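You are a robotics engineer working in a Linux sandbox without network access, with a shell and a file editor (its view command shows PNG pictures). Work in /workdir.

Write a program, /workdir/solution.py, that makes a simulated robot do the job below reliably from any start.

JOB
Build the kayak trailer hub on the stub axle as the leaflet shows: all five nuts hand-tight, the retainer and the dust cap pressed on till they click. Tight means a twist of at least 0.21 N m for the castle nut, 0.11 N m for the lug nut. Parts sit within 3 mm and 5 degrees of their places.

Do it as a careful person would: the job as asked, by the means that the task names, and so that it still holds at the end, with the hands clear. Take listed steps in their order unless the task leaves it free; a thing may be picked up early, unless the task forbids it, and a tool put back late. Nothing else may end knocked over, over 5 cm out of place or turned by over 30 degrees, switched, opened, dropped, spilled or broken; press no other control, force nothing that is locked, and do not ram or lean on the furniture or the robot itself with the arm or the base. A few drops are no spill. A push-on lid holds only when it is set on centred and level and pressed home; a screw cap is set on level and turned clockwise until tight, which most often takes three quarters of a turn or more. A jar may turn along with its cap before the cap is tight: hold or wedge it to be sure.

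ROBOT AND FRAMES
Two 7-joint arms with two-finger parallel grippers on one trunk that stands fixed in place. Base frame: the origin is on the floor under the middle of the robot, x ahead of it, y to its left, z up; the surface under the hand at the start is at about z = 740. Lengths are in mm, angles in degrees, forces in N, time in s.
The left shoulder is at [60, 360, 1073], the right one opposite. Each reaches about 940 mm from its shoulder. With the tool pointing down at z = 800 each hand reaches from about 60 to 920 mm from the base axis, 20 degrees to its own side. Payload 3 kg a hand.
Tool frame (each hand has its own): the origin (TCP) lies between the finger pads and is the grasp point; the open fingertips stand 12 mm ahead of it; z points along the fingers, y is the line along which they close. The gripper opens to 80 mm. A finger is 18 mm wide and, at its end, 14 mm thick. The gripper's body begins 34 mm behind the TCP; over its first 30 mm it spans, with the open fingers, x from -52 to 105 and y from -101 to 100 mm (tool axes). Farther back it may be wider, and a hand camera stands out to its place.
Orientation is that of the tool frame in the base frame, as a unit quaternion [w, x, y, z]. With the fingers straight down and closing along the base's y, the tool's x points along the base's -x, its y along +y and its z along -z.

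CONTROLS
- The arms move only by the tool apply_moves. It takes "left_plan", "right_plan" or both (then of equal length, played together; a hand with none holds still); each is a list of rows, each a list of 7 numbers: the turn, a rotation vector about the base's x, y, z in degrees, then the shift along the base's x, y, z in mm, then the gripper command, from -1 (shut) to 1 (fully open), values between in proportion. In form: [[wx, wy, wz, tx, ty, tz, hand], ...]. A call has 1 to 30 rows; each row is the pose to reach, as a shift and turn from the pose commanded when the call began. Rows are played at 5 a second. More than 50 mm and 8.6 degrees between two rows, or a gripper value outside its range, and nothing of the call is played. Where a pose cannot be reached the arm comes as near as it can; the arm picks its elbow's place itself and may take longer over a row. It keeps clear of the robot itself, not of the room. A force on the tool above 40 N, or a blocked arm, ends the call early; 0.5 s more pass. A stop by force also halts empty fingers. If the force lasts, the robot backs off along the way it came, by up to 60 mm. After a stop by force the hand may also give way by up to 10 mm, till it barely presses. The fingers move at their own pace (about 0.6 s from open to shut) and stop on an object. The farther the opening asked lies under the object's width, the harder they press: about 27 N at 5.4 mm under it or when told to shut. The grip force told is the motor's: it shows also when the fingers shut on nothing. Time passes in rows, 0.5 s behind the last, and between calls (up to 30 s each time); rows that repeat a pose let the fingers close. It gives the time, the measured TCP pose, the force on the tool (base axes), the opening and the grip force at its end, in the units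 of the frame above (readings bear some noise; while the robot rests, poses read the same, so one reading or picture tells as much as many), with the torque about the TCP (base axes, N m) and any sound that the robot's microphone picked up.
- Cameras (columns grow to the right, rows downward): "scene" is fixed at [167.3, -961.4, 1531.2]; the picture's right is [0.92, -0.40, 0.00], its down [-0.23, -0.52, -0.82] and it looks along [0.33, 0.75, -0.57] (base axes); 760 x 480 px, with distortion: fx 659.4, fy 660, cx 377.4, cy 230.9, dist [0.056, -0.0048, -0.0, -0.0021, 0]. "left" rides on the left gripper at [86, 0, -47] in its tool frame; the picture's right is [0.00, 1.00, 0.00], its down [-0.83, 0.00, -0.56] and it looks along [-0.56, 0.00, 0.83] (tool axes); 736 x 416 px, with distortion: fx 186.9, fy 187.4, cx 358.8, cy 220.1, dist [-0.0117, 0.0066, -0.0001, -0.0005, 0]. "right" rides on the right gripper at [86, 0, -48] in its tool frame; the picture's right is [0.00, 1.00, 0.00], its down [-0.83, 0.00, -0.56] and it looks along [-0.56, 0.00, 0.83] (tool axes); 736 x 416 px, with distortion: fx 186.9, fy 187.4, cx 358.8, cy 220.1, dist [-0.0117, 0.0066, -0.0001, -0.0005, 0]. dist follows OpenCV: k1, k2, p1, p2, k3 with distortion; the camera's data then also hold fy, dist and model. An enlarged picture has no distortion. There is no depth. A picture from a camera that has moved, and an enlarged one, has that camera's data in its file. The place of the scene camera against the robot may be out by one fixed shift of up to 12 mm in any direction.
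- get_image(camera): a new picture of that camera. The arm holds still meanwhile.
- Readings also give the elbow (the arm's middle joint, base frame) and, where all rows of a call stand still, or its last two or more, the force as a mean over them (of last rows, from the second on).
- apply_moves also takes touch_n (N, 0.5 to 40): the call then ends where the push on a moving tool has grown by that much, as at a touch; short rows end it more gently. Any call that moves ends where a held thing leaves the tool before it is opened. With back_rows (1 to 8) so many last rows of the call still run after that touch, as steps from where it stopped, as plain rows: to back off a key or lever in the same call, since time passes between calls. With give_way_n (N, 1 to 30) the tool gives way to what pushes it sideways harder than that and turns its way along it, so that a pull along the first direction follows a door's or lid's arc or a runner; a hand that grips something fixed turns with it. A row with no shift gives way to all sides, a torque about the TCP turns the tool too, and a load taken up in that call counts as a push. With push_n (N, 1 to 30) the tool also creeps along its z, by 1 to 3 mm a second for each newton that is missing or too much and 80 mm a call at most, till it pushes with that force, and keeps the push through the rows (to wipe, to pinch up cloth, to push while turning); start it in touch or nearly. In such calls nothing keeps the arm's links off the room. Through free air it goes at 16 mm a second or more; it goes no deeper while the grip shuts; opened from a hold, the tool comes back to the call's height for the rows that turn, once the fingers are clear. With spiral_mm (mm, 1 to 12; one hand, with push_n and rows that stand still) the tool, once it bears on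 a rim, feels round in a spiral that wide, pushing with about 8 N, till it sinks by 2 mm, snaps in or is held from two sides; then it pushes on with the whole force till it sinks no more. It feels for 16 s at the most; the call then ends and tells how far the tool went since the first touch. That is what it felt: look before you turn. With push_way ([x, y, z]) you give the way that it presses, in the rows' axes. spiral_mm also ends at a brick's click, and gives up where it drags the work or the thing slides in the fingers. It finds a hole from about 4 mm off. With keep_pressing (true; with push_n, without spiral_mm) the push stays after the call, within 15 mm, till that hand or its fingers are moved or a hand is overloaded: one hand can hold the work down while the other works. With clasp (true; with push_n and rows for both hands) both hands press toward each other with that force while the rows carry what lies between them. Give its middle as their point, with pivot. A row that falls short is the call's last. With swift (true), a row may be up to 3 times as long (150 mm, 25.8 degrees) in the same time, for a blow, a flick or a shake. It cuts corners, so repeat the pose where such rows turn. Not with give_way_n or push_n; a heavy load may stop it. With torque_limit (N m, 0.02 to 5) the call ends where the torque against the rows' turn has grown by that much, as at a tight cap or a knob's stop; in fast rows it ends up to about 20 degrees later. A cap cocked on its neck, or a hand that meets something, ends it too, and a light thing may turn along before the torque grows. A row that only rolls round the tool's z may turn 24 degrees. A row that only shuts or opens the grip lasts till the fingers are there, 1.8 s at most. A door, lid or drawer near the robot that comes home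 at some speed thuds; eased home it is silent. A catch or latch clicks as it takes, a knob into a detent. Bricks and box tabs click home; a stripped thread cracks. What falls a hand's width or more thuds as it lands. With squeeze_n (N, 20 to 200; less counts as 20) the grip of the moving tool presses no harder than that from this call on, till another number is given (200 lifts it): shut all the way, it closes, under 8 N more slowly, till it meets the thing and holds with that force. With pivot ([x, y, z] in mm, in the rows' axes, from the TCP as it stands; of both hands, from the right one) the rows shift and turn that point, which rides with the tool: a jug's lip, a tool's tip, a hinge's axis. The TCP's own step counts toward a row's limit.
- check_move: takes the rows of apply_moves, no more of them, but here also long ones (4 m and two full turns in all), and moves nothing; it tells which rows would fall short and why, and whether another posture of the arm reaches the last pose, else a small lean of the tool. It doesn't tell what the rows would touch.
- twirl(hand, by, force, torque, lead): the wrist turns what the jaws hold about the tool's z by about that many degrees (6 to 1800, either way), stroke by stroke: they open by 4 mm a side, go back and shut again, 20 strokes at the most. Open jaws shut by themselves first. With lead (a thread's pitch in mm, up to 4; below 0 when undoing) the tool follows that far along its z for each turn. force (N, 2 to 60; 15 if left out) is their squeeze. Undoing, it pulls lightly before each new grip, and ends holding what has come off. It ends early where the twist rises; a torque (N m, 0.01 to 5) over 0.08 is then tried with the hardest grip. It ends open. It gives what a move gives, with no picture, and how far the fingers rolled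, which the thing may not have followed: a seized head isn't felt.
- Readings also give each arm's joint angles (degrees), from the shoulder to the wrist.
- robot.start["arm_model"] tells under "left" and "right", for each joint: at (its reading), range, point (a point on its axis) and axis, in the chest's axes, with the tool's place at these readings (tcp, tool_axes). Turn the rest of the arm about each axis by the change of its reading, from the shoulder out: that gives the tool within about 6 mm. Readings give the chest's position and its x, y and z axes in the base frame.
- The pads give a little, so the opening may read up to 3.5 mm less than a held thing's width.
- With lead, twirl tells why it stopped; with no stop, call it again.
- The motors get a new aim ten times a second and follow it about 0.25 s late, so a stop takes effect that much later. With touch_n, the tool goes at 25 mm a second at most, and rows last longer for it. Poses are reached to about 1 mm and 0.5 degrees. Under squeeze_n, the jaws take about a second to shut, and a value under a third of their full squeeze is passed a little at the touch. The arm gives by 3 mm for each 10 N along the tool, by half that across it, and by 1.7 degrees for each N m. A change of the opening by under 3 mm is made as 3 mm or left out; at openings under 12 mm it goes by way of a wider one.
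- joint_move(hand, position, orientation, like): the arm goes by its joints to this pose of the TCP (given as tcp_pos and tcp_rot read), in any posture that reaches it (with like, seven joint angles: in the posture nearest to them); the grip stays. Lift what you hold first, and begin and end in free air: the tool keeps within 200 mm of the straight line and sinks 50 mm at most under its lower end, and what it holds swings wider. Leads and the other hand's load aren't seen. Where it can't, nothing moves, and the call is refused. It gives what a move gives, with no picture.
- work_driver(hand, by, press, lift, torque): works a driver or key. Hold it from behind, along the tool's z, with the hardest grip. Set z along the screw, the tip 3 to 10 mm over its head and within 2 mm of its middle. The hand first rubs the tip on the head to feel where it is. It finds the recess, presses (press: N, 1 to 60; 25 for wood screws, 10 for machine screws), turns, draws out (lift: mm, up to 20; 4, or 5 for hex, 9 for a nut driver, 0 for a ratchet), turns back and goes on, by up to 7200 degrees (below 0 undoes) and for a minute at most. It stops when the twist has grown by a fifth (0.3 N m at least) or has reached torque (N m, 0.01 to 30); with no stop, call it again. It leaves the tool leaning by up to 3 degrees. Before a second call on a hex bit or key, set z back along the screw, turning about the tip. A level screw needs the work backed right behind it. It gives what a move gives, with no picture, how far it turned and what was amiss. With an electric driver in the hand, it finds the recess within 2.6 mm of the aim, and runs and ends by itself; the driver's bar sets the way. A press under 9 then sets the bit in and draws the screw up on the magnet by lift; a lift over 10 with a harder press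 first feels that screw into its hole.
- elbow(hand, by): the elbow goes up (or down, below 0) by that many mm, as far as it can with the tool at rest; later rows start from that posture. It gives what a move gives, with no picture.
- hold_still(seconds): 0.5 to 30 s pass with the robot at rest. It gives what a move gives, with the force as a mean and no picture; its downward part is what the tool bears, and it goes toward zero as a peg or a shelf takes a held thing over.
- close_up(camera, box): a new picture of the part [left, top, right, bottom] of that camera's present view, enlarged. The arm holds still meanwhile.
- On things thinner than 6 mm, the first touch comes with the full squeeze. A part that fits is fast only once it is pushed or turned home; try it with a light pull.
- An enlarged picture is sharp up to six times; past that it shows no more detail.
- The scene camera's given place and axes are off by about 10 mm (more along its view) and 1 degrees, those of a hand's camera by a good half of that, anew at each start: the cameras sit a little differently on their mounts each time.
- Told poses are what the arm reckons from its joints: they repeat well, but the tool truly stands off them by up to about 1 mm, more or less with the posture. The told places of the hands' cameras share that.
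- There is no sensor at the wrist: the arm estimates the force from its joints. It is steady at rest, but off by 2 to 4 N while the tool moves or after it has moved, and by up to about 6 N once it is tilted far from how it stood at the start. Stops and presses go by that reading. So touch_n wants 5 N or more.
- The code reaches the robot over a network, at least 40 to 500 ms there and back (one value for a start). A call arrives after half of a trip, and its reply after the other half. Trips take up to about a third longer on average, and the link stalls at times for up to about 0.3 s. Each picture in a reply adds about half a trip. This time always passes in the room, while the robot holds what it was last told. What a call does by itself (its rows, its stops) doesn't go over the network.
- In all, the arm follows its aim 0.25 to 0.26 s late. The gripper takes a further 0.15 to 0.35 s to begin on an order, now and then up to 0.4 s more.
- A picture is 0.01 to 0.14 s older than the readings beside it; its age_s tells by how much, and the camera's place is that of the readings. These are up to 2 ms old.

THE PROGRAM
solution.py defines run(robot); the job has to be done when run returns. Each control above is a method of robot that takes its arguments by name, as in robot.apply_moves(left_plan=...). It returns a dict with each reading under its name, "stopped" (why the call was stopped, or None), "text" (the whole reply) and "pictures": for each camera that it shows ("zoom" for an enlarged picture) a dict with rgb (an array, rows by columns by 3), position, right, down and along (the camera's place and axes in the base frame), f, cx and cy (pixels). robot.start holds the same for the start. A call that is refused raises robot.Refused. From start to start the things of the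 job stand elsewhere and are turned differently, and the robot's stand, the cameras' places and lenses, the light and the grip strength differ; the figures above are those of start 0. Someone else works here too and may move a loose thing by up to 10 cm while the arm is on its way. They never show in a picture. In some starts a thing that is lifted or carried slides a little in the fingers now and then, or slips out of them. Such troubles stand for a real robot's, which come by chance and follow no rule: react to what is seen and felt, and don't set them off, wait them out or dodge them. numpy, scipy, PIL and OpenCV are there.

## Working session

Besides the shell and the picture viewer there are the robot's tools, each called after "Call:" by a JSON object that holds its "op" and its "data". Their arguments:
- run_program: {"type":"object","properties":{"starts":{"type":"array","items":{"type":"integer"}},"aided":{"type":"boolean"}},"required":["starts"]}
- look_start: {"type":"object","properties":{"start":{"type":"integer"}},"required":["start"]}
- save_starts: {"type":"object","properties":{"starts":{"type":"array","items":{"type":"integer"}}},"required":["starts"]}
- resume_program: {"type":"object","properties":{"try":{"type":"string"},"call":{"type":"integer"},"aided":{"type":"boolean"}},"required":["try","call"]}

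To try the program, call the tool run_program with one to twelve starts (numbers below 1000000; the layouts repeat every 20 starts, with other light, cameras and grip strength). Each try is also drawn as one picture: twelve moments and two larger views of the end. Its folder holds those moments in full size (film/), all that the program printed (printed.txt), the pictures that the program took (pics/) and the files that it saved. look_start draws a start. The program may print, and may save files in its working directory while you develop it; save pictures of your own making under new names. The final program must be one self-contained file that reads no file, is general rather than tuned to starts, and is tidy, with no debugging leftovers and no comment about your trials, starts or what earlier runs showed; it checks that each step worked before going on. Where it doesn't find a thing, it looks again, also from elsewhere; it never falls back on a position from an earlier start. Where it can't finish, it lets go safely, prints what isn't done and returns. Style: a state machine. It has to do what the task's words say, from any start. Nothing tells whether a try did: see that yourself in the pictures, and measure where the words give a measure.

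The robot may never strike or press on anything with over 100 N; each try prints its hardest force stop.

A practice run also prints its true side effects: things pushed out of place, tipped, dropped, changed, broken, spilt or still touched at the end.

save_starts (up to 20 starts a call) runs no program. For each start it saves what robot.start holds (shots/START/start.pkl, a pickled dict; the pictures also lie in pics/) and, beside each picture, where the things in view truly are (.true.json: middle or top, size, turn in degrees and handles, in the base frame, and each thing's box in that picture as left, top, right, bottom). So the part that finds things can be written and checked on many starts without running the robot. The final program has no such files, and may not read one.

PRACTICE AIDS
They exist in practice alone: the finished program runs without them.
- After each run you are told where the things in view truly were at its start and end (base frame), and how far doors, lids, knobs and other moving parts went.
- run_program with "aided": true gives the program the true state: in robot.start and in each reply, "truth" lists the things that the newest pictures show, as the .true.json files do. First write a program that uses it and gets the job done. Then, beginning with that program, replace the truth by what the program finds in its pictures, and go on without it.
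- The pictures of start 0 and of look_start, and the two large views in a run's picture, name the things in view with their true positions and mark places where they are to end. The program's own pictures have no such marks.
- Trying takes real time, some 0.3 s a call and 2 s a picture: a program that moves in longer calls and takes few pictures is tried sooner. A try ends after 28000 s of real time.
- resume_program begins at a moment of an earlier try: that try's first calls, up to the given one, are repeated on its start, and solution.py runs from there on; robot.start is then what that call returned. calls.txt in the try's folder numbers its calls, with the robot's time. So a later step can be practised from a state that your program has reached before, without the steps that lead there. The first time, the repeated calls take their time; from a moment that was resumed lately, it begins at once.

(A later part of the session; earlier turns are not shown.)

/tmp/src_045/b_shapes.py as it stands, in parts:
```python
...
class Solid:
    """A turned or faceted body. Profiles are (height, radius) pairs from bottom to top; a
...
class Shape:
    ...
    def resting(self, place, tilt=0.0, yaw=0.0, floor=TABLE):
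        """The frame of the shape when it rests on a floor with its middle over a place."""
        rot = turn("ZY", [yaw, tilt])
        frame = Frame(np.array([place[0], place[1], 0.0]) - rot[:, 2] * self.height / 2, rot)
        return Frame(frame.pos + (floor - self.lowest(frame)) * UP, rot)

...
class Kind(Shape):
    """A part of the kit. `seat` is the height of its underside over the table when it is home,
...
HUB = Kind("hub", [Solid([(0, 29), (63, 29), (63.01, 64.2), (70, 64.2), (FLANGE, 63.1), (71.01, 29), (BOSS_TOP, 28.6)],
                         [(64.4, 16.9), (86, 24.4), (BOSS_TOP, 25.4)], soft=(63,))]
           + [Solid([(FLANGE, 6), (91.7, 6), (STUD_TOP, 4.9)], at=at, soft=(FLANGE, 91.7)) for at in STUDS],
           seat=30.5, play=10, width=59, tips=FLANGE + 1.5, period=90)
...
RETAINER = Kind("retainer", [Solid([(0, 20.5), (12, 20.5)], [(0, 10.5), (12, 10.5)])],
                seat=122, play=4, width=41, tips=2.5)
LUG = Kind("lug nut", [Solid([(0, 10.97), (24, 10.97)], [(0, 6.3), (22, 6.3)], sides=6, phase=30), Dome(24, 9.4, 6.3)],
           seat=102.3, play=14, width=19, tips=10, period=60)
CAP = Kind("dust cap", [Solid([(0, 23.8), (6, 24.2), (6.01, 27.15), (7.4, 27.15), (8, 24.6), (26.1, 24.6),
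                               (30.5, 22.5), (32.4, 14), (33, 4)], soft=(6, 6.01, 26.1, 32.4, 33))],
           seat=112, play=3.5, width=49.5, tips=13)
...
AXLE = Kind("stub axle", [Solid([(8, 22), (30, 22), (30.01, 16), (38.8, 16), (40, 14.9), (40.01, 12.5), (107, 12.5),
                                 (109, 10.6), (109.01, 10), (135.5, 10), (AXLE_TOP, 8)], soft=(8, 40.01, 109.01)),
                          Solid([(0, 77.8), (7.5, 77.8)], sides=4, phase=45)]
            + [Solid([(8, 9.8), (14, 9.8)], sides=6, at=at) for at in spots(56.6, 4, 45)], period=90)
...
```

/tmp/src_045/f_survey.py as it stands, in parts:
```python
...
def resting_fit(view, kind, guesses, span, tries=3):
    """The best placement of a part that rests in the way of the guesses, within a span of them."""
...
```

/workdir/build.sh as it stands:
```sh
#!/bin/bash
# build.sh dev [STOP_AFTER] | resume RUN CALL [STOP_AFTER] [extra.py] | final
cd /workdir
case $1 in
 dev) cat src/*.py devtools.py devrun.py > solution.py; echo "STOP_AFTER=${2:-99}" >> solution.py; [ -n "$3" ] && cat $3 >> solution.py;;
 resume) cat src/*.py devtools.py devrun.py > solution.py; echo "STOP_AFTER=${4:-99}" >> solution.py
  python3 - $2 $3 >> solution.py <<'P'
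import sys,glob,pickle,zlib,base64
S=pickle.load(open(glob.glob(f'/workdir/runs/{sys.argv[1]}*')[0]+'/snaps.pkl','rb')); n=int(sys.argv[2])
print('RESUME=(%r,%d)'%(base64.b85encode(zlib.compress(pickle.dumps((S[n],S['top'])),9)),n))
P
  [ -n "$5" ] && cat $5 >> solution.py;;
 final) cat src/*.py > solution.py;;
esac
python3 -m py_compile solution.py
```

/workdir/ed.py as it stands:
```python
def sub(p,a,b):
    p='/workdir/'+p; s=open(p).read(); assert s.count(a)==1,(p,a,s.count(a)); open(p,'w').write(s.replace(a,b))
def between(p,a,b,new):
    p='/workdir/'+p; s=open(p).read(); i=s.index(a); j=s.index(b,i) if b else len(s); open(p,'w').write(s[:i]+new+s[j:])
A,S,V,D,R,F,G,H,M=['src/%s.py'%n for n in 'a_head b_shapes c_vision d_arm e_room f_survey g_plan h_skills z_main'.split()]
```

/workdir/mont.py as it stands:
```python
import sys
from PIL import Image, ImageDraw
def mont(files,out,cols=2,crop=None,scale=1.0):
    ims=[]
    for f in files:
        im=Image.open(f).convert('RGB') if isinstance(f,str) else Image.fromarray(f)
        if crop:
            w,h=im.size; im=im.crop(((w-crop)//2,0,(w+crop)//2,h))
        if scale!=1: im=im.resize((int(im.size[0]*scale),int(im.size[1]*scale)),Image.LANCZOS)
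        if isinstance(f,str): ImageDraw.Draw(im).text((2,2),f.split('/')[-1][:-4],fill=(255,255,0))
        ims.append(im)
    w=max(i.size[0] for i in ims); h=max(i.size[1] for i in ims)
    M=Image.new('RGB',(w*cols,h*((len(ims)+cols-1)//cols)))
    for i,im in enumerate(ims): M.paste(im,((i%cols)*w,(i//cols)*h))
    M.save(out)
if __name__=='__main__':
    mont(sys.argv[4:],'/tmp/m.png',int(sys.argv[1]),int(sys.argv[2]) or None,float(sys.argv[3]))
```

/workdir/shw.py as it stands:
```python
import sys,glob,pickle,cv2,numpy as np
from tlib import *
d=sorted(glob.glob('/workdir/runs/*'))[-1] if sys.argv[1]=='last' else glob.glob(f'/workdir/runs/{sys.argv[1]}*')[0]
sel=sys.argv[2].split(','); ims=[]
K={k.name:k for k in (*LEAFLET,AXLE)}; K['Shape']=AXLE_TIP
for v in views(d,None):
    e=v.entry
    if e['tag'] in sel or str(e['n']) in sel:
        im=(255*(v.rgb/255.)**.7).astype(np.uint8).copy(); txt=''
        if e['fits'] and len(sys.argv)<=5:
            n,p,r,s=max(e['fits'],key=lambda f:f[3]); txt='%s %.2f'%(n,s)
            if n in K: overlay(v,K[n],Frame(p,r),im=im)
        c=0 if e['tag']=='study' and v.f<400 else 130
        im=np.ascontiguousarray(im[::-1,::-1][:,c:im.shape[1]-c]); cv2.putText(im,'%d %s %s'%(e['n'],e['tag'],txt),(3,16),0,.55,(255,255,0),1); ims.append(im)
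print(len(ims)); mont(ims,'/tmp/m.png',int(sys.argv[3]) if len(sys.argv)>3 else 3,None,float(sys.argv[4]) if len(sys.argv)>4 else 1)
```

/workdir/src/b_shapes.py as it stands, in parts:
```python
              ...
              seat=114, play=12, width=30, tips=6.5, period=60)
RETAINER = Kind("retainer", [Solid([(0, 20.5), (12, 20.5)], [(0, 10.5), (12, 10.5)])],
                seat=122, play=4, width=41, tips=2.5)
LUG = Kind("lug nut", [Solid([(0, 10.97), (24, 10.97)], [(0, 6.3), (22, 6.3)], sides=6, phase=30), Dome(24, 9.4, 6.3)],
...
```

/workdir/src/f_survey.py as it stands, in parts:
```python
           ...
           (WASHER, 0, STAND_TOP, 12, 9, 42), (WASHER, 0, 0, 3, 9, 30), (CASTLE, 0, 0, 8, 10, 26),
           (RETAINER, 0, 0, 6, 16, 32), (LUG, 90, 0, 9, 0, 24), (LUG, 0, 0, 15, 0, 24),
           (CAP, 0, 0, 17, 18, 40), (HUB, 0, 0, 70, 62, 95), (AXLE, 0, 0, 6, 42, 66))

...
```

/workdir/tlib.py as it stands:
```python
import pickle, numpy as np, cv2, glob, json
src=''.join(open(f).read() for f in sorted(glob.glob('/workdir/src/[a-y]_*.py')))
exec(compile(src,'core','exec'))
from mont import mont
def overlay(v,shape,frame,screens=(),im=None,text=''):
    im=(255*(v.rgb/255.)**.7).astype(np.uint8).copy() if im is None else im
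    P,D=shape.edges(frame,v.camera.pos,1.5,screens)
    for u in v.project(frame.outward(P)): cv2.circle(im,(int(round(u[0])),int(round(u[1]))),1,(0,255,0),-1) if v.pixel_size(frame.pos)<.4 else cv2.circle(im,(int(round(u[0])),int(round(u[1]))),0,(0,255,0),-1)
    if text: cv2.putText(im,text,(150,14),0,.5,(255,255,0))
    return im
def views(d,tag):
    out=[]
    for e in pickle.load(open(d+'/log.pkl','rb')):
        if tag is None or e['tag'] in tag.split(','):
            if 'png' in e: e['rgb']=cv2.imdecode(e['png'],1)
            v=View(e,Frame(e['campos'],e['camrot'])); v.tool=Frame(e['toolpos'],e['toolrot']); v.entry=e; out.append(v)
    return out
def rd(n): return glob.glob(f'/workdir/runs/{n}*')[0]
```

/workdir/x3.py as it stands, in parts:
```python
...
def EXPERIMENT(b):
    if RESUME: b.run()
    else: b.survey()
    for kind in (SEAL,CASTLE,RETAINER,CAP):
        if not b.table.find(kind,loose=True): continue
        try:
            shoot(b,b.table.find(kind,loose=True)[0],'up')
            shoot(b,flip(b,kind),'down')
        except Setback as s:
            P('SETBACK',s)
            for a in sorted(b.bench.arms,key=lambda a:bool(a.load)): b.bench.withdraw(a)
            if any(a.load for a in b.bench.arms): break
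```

Call:
{"op": "resume_program", "data": {"try": "043_start43", "call": 176, "aided": true}}

```text
start 43: the program ran to its end; ended at 993 s after 443 calls; force stops 0; side effects: hub cap is still touched; picture: runs/046_start43/film.png
truly, at the start (base frame, mm): grease seal middle [400.0, 268.0, 744.0], turned -98.0 degrees; taper bearing middle [620.0, 51.0, 748.0], turned -179.0 degrees; taper bearing middle [458.0, -236.0, 747.0], turned -75.0 degrees; alloy wheel hub middle [495.0, 136.0, 786.0], turned 92.0 degrees; spindle washer middle [643.0, -210.0, 760.0], turned -94.0 degrees; castle nut middle [393.0, 3.0, 749.0], turned 45.0 degrees; blue nut retainer middle [421.0, -369.0, 746.0], turned 72.0 degrees; lug nut middle [461.0, 369.0, 749.0], turned 99.0 degrees; lug nut middle [337.0, 76.0, 749.0], turned -157.0 degrees; lug nut middle [540.0, -173.0, 749.0], turned 172.0 degrees; lug nut middle [534.0, -276.0, 749.0], turned 57.0 degrees; dust cap middle [370.0, -119.0, 756.0], turned 2.0 degrees; leaflet middle [825.0, 51.0, 873.0], turned -97.0 degrees; washer stand middle [643.0, -210.0, 752.0], turned -94.0 degrees
truly, at the end (base frame, mm): grease seal middle [500.0, -51.0, 780.0], turned -82.0 degrees; taper bearing middle [500.0, -51.0, 844.0], turned -2.0 degrees; taper bearing middle [458.0, -236.0, 747.0], turned -75.0 degrees; alloy wheel hub middle [495.0, 136.0, 786.0], turned 92.0 degrees; spindle washer middle [643.0, -210.0, 760.0], turned -94.0 degrees; castle nut middle [391.0, 81.0, 749.0], turned 57.0 degrees; blue nut retainer middle [620.0, 300.0, 746.0], turned -168.0 degrees; lug nut middle [461.0, 369.0, 749.0], turned 99.0 degrees; lug nut middle [337.0, 76.0, 749.0], turned -157.0 degrees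; lug nut middle [540.0, -173.0, 749.0], turned 172.0 degrees; lug nut middle [534.0, -276.0, 749.0], turned 57.0 degrees; dust cap middle [500.0, 150.0, 1001.0], turned 61.0 degrees; washer stand middle [643.0, -210.0, 752.0], turned -94.0 degrees; leaflet middle [825.0, 51.0, 873.0], turned -97.0 degrees
step 2 calls 619 real 526 cpu 19
```

```bash
cd /workdir && cut -c1-200 runs/046_start43/trace.txt | grep -v "step t\|trim\|   item" | head -90
```

```text
RECOVER call 180 t 268.3 inner bearing
SEARCH call 184 t 273.7 inner bearing
CHOOSE inner bearing right [ 661. -129.  753.   30.    0.    0.] cost 3.0 put None cpu 0.1 [-10.  -2.  -7. 120.  -0.  62. -17.]
FETCH call 366 t 548.1 inner bearing
   fit 61 pick inner bearing [ 659.8  -130.38  756.66] tilt 180.0 yaw 0.0 score 0.59
   fit 62 in_hand inner bearing [ 660.8  -130.34  777.37] tilt 179.9 yaw -0.0 score 0.59
   held [ 0.6  -0.05 -2.97] [0.1 0.1] gap 45.7
TURN_OVER call 378 t 565.5 inner bearing
   fit 63 in_hand inner bearing [500.83 159.99 997.53] tilt 0.2 yaw -59.8 score 0.71
   held [-1.1   0.01 12.58] [-0.2  0.1] gap 45.5
STOW call 400 t 614.0 inner bearing
   fit 64 in_hand inner bearing [619.72 300.2  765.94] tilt 0.3 yaw -65.9 score 0.72
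   held [-0.92  0.04 12.46] [-0.2  0. ] gap 45.5
   let go t 625.0 p [619.3, 300.2, 753.6] yaw -5.8 F [0.3, -0.5, -1.0] T [0.06, 0.02, -0.01] gap 56.5  
CHOOSE inner bearing left [620. 300. 753.  -6.   0.   0.] cost 0.0 put None cpu 0.0 [ 20.  31. -13. 123.  14.  28. -10.]
FETCH call 410 t 627.9 inner bearing
   fit 65 pick inner bearing [620.07 299.95 740.76] tilt 0.0 yaw -66.1 score 0.62
   fit 66 in_hand inner bearing [619.94 300.62 762.16] tilt 0.2 yaw -66.2 score 0.71
   held [ 0.37  0.13 12.74] [ 0.1 -0.3] gap 45.4
MOUNT call 422 t 643.1 inner bearing
   fit 67 in_hand inner bearing [500.74 -49.43 913.32] tilt 0.1 yaw -60.3 score 0.63
   held [ 0.12  0.09 12.88] [ 0.1 -0.2] gap 45.4
   play t 663.4 p [501.3, -50.3, 855.3] yaw -0.0 F [0.9, -0.7, -3.6] T [0.05, 0.04, 0.12] gap 45.4  stopped in row 11 (left hand): the force on the tool changed by as much as was asked; the commanded 
   play t 667.1 p [499.9, -50.0, 851.9] yaw -0.3 F [1.4, 1.5, -2.8] T [-0.11, 0.03, -0.18] gap 45.4  stopped in row 1 (left hand): the force on the tool changed by as much as was asked; the commanded 
   let go t 679.6 p [500.8, -48.8, 849.5] yaw 0.3 F [0.7, -1.9, -2.6] T [0.26, -0.02, -0.06] gap 56.3  
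SECURE call 449 t 682.7 inner bearing
   fit 68 inspect inner bearing [499.99 -50.27 837.02] tilt 1.1 yaw 0.5 score 0.69
   inspect inner bearing high 56.55 off [-0.37 -0.25]
      TRUE grease seal [500.0, -51.0, 780.0] yaw -82.0 tilt 13 [769.0, 791.0]
      TRUE taper bearing [500.0, -51.0, 844.0] yaw -2.0 tilt 1 [836.0, 852.0]
errand castle nut right [394.   3. 758.  16.   0.   0.] None
   fit 73 pick castle nut [386.84  12.22 739.97] tilt 0.0 yaw 60.4 score 0.04
SETBACK the castle nut is no longer where it was
errand retainer right [ 422. -371.  754.   -0.    0.    0.] None
   fit 78 pick retainer [ 421.52 -369.63  740.11] tilt 0.0 yaw 0.0 score 0.83
   fit 79 in_hand retainer [ 421.11 -369.61  761.66] tilt 0.0 yaw 0.0 score 0.89
   held [-0.03 -0.06 14.64] [-0.3  0.1] gap 40.1
   fit 80 in_hand retainer [ 501.7   166.43 1008.62] tilt 179.7 yaw -89.6 score 0.73
   held [-1.09  0.03  2.08] [ 0.3 -0.2] gap 40.1
   fit 81 in_hand retainer [619.8  299.74 777.73] tilt 179.9 yaw -95.5 score 0.73
   held [-0.89  0.03  1.97] [ 0.3 -0.2] gap 40.1
   let go t 849.3 p [619.3, 300.3, 755.0] yaw -6.4 F [0.5, 0.2, -3.2] T [0.05, 0.0, 0.07] gap 51.1  
put [620. 300. 746.] 180.0
      TRUE blue nut retainer [620.0, 300.0, 746.0] yaw -168.0 tilt 180 [740.0, 752.0]
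errand dust cap left [ 371. -119.  765.  -60.    0.    0.] None
   fit 90 pick dust cap [ 370.56 -119.76  740.37] tilt 0.1 yaw 0.0 score 0.72
   fit 91 in_hand dust cap [ 371.19 -119.26  761.67] tilt 0.9 yaw -0.0 score 0.68
   held [-0.13  0.13 24.73] [ 0.6 -0.3] gap 48.4
SETBACK the right fingers did not close on the dust cap
```

```bash
cd /workdir && python3 shw.py 046 up,down 4 0.8 raw
```

```text
16
```

View /tmp/m.png

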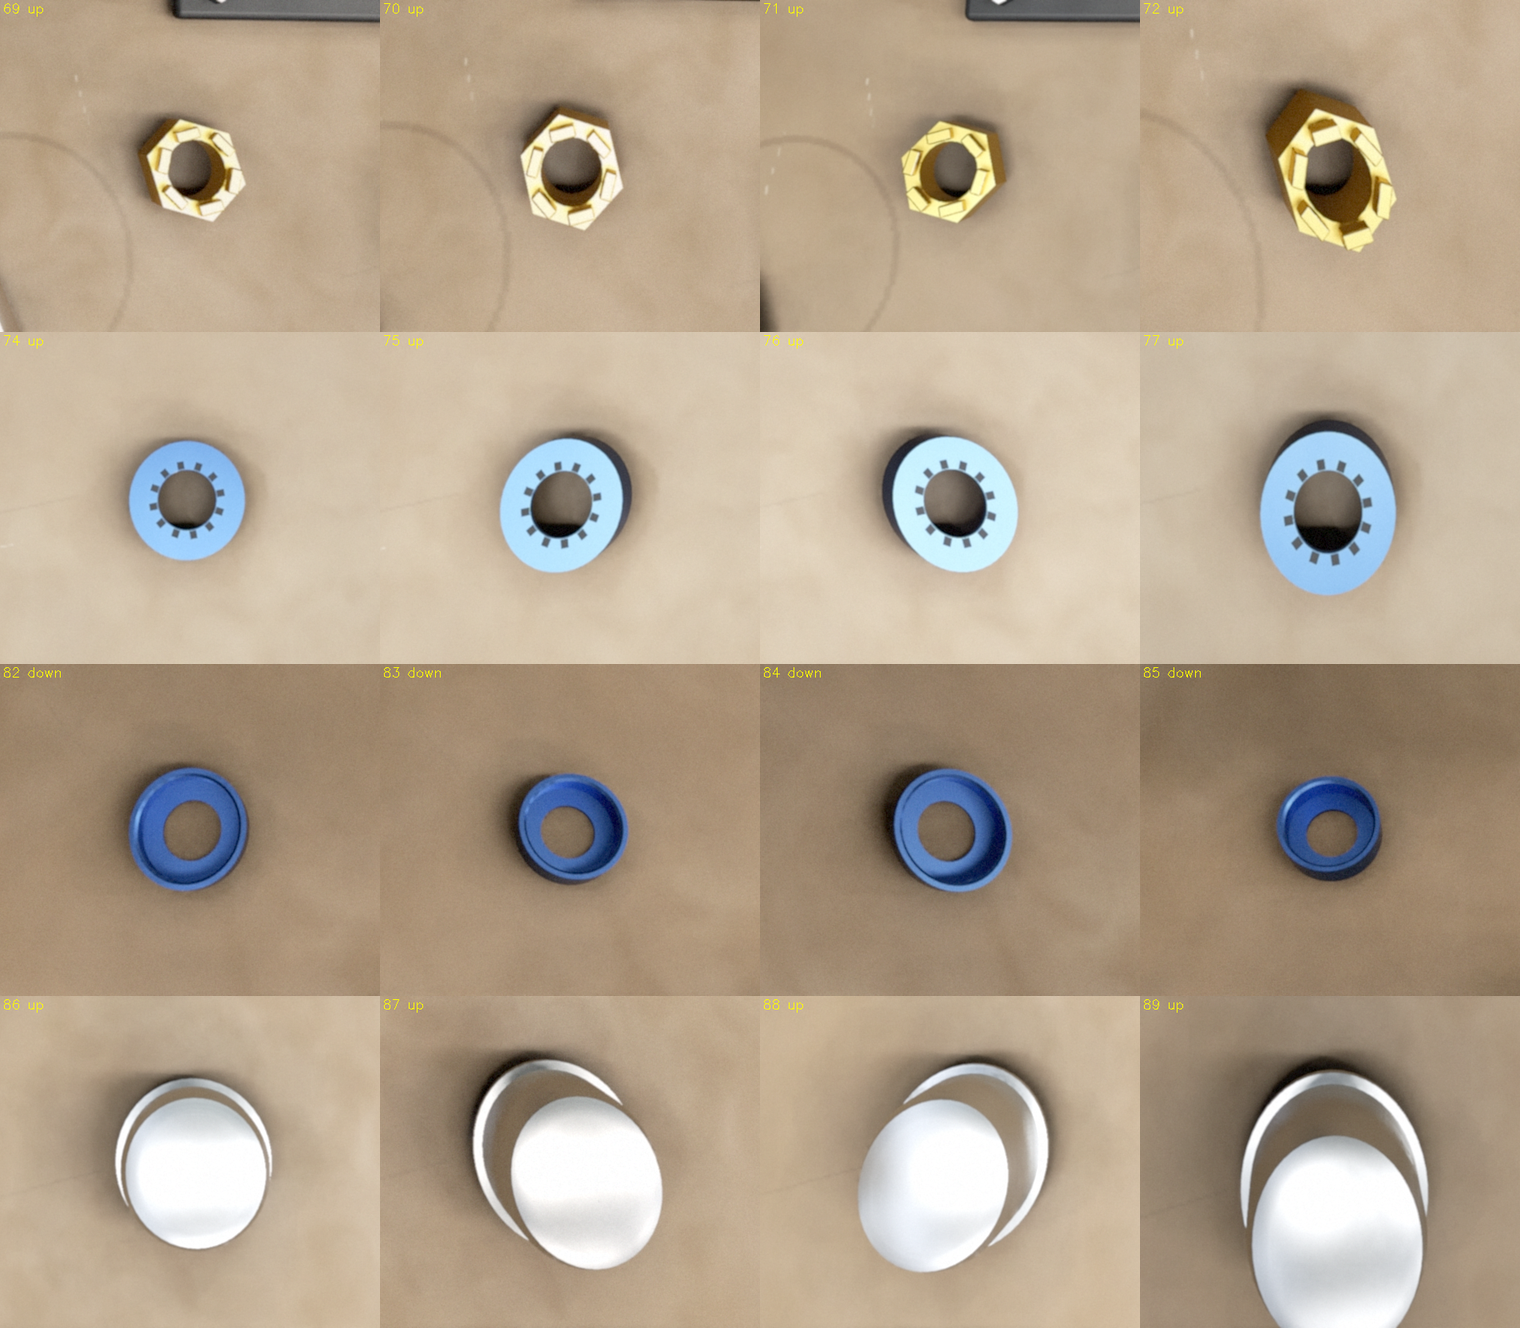

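```bash
cd /workdir && cat > /tmp/t4.py <<'E'
import sys; sys.path.insert(0,'/workdir')
from tlib import *
def mk(r,f): return Kind("retainer",[Solid([(0,20.5),(12,20.5)],[(0,r),(f,r),(f+.01,10.5),(12,10.5)])],width=41)
def sc(v,k,p,t): return resting_fit(v,k,[k.resting(p,t)],12,4).score
V=[v for v in views(rd('046'),'up,down') if v.entry['item'][0]=='retainer']
for name,k in [('old',RETAINER)]+[((r,f),mk(r,f)) for r in (17.5,18,18.5) for f in (10,11)]:
    print(name,' | '.join('%.2f %.2f'%(sc(v,k,v.entry['item'][1],0),sc(v,k,v.entry['item'][1],180)) for v in V))
E
python3 /tmp/t4.py
```

```text
old 0.78 0.79 | 0.66 0.68 | 0.63 0.62 | 0.72 0.72 | 0.74 0.75 | 0.68 0.68 | 0.69 0.69 | 0.74 0.73
(17.5, 10) 0.81 0.50 | 0.68 0.44 | 0.63 0.40 | 0.71 0.47 | 0.60 0.83 | 0.64 0.75 | 0.63 0.72 | 0.66 0.75
(17.5, 11) 0.57 0.50 | 0.48 0.38 | 0.45 0.38 | 0.50 0.44 | 0.61 0.78 | 0.61 0.65 | 0.57 0.65 | 0.68 0.62
(18, 10) 0.81 0.49 | 0.68 0.41 | 0.63 0.39 | 0.71 0.47 | 0.60 0.70 | 0.64 0.71 | 0.63 0.61 | 0.66 0.76
(18, 11) 0.56 0.50 | 0.47 0.40 | 0.44 0.39 | 0.50 0.43 | 0.52 0.74 | 0.52 0.69 | 0.45 0.63 | 0.54 0.73
(18.5, 10) 0.81 0.49 | 0.68 0.41 | 0.63 0.38 | 0.71 0.46 | 0.60 0.81 | 0.64 0.73 | 0.63 0.79 | 0.66 0.75
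(18.5, 11) 0.55 0.49 | 0.46 0.38 | 0.44 0.38 | 0.48 0.43 | 0.58 0.80 | 0.60 0.67 | 0.64 0.74 | 0.60 0.71
```

```bash
cd /workdir && cat > /tmp/e5.py <<'E'
from ed import *
sub(S,"""[Solid([(0, 20.5), (12, 20.5)], [(0, 10.5), (12, 10.5)])],
                seat=122""","""[Solid([(0, 20.5), (12, 20.5)], [(0, 18.5), (10, 18.5), (10.01, 10.5), (12, 10.5)])],
                seat=122""")
sub(F,"""           (RETAINER, 0, 0, 6, 16, 32), (LUG, 90, 0, 9, 0, 24), (LUG, 0, 0, 15, 0, 24),
           (CAP, 0, 0, 17, 18, 40), (HUB, 0, 0, 70, 62, 95), (AXLE, 0, 0, 6, 42, 66))""","""           (RETAINER, 0, 0, 6, 16, 32), (RETAINER, 180, 0, 6, 16, 32), (LUG, 90, 0, 9, 0, 24), (LUG, 0, 0, 15, 0, 24),
           (CAP, 0, 0, 17, 18, 40), (HUB, 0, 0, 70, 62, 95), (AXLE, 0, 0, 6, 42, 66))""")
E
python3 /tmp/e5.py; sed -i 's/for kind in (SEAL,CASTLE,RETAINER,CAP):/for kind in (SEAL,CASTLE):/' x3.py; ./build.sh dev 99 x3.py
```

```text
(no output)
```

Call:
{"op": "run_program", "data": {"starts": [2,30], "aided": true}}

```text
start 2: the program ran to its end; ended at 459 s after 248 calls; force stops 0; side effects: hub nut is still touched; picture: runs/047_start2/film.png
truly, at the start (base frame, mm): grease seal middle [781.0, 153.0, 744.0], turned -68.0 degrees; taper bearing middle [458.0, 339.0, 748.0], turned 160.0 degrees; taper bearing middle [479.0, 2.0, 747.0], turned -56.0 degrees; alloy wheel hub middle [602.0, 434.0, 786.0], turned -31.0 degrees; spindle washer middle [783.0, 53.0, 760.0], turned -108.0 degrees; castle nut middle [586.0, -86.0, 749.0], turned -102.0 degrees; blue nut retainer middle [537.0, 143.0, 746.0], turned 85.0 degrees; lug nut middle [709.0, 221.0, 749.0], turned -152.0 degrees; lug nut middle [502.0, 195.0, 749.0], turned 164.0 degrees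; lug nut middle [488.0, -237.0, 749.0], turned -2.0 degrees; lug nut middle [729.0, -109.0, 749.0], turned -167.0 degrees; dust cap middle [602.0, -222.0, 756.0], turned 76.0 degrees
truly, at the end (base frame, mm): grease seal middle [740.0, -210.0, 744.0], turned -54.0 degrees; taper bearing middle [458.0, 339.0, 748.0], turned 160.0 degrees; taper bearing middle [479.0, 2.0, 747.0], turned -56.0 degrees; alloy wheel hub middle [602.0, 434.0, 786.0], turned -31.0 degrees; spindle washer middle [783.0, 53.0, 760.0], turned -108.0 degrees; castle nut middle [500.0, -149.0, 1001.0], turned -150.0 degrees; blue nut retainer middle [537.0, 143.0, 746.0], turned 85.0 degrees; lug nut middle [709.0, 221.0, 749.0], turned -152.0 degrees; lug nut middle [502.0, 195.0, 749.0], turned 164.0 degrees; lug nut middle [488.0, -237.0, 749.0], turned -2.0 degrees; lug nut middle [729.0, -109.0, 749.0], turned -167.0 degrees; dust cap middle [602.0, -222.0, 756.0], turned 76.0 degrees; washer stand middle [783.0, 53.0, 752.0], turned -108.0 degrees
step 0 calls 248 real 354 cpu 12

start 30: the program ran to its end; ended at 433 s after 261 calls; force stops 0; side effects: hub nut is still touched; picture: runs/047_start30/film.png
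truly, at the start (base frame, mm): grease seal middle [551.0, 459.0, 744.0], turned 84.0 degrees; taper bearing middle [577.0, 230.0, 748.0], turned -95.0 degrees; taper bearing middle [428.0, 50.0, 747.0], turned -70.0 degrees; alloy wheel hub middle [693.0, 312.0, 786.0], turned 169.0 degrees; spindle washer middle [587.0, -45.0, 760.0], turned -118.0 degrees; castle nut middle [478.0, -21.0, 749.0], turned 42.0 degrees; blue nut retainer middle [454.0, -232.0, 746.0], turned 142.0 degrees; lug nut middle [553.0, 382.0, 749.0], turned 175.0 degrees; lug nut middle [746.0, 492.0, 749.0], turned -9.0 degrees; lug nut middle [485.0, 155.0, 749.0], turned 123.0 degrees; lug nut middle [654.0, -155.0, 749.0], turned 161.0 degrees; dust cap middle [735.0, 181.0, 756.0], turned 50.0 degrees; washer stand middle [587.0, -45.0, 752.0], turned -118.0 degrees
truly, at the end (base frame, mm): 
step 0 calls 261 real 347 cpu 13
```

```bash
cd /workdir && for d in runs/047_*; do cut -c1-200 $d/trace.txt | grep -v "step t\|trim\|   item" | tail -22; done; python3 shw.py 047_start2 up,down 4 0.8 raw
```

```text
   fit 32 gauge Shape [649.99  99.73 739.99] tilt 0.1 yaw -0.1 score 0.70
   fit 33 gauge Shape [649.84  99.56 739.99] tilt 0.1 yaw -0.1 score 0.74
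   gauge left [649.96  99.77 739.84]
   fit 34 gauge Shape [650.5   99.37 739.84] tilt 0.1 yaw -0.1 score 0.70
   fit 35 gauge Shape [650.16  99.94 739.84] tilt 0.1 yaw -0.1 score 0.67
   gauge right [650.12  99.66 740.3 ]
errand grease seal left [781. 152. 753. -45.   0.   0.] None
   fit 40 pick grease seal [781.18 152.01 739.04] tilt 0.1 yaw 0.0 score 0.92
   fit 41 in_hand grease seal [781.92 152.08 760.5 ] tilt 0.2 yaw -0.0 score 0.96
   held [-0.91  0.04 14.81] [-0.2  0.3] gap 47.5
   fit 42 in_hand grease seal [ 501.65 -169.91 1003.53] tilt 179.6 yaw -134.5 score 0.92
   held [-0.75 -0.01  5.37] [0.4 0.2] gap 47.7
   fit 43 in_hand grease seal [ 739.48 -210.15  774.05] tilt 179.8 yaw -122.2 score 0.89
   held [-0.66  0.    5.26] [0.4 0.2] gap 47.7
   let go t 307.4 p [739.6, -210.2, 753.9] yaw 12.5 F [-1.2, 0.2, 0.6] T [-0.01, -0.22, 0.12] gap 58.7  
put [ 740. -210.  744.] 179.99999914622634
      TRUE grease seal [740.0, -210.0, 744.0] yaw -54.0 tilt 180 [740.0, 748.0]
errand castle nut right [585. -87. 758.  47.   0.   0.] None
   fit 52 pick castle nut [586.24 -85.8  740.13] tilt 0.0 yaw 17.7 score 0.73
   fit 53 in_hand castle nut [586.07 -85.35 762.84] tilt 0.2 yaw 17.8 score 0.67
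   held [-0.28  0.04 17.96] [-0.1 -0.2] gap 29.8
SETBACK the left fingers did not close on the castle nut
   fit 36 gauge Shape [599.6   99.59 740.  ] tilt 0.1 yaw -0.3 score 0.75
   fit 37 gauge Shape [599.89  99.66 740.  ] tilt 0.1 yaw -0.3 score 0.68
   gauge left [599.91  99.78 740.16]
   fit 38 gauge Shape [600.14  99.56 740.16] tilt 0.1 yaw -0.3 score 0.70
   fit 39 gauge Shape [599.96  99.69 740.16] tilt 0.1 yaw -0.3 score 0.69
   gauge right [600.22  99.72 740.31]
errand grease seal left [551. 458. 753.  15.   0.   0.] None
   fit 44 pick grease seal [551.39 459.05 739.3 ] tilt 0.1 yaw -0.0 score 0.94
   fit 45 in_hand grease seal [551.94 459.46 761.2 ] tilt 0.3 yaw 0.1 score 0.96
   held [-0.59  0.09 14.5 ] [-0.3  0.2] gap 47.0
   fit 46 in_hand grease seal [ 501.25 -169.21 1004.71] tilt 179.7 yaw -74.7 score 0.93
   held [-0.56 -0.01  5.69] [ 0.1 -0.2] gap 47.2
   fit 47 in_hand grease seal [709.82 -59.61 773.88] tilt 179.9 yaw -49.9 score 0.88
   held [-0.67 -0.01  5.82] [ 0.2 -0.2] gap 47.2
   let go t 279.8 p [709.8, -60.2, 754.8] yaw 24.8 F [0.2, 0.5, 0.5] T [0.13, 0.22, 0.22] gap 59.2  
put [710. -60. 744.] 180.0
      TRUE grease seal [710.0, -60.0, 745.0] yaw -135.0 tilt 180 [741.0, 749.0]
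errand castle nut right [477. -22. 758.  12.   0.   0.] None
   fit 56 pick castle nut [478.34 -21.04 740.56] tilt 0.0 yaw 42.1 score 0.74
   fit 57 in_hand castle nut [478.58 -21.09 761.92] tilt 0.2 yaw 42.1 score 0.62
   held [ 0.56  0.02 17.88] [-0.3  0. ] gap 29.5
SETBACK the left fingers did not close on the castle nut
12
```

View /tmp/m.png

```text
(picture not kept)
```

```bash
cd /workdir && awk 'length>120' src/*.py; ./build.sh dev; cat sumr.py
```

```text
import sys,glob,re,collections,numpy as np
D=collections.defaultdict(list); H=collections.defaultdict(list)
for d in sorted(sum((glob.glob(f'runs/{r}_*') for r in sys.argv[1:]),[])):
    try: L=open(d+'/trace.txt').read().split('\n')
    except: continue
    for l in L:
        m=re.match(r'   fit \d+ (\w+) (.*?) \[.*score (\S+)',l)
        if m: D[m[1],m[2]].append(float(m[3]))
        m=re.match(r'   inspect (.*) high (\S+) off',l)
        if m: H[m[1]].append(m[2])
for k in sorted(D): print(k,len(D[k]),np.sort(D[k])[:4],'med %.2f'%np.median(D[k]))
for k in H: print(k,' '.join(H[k]))
```

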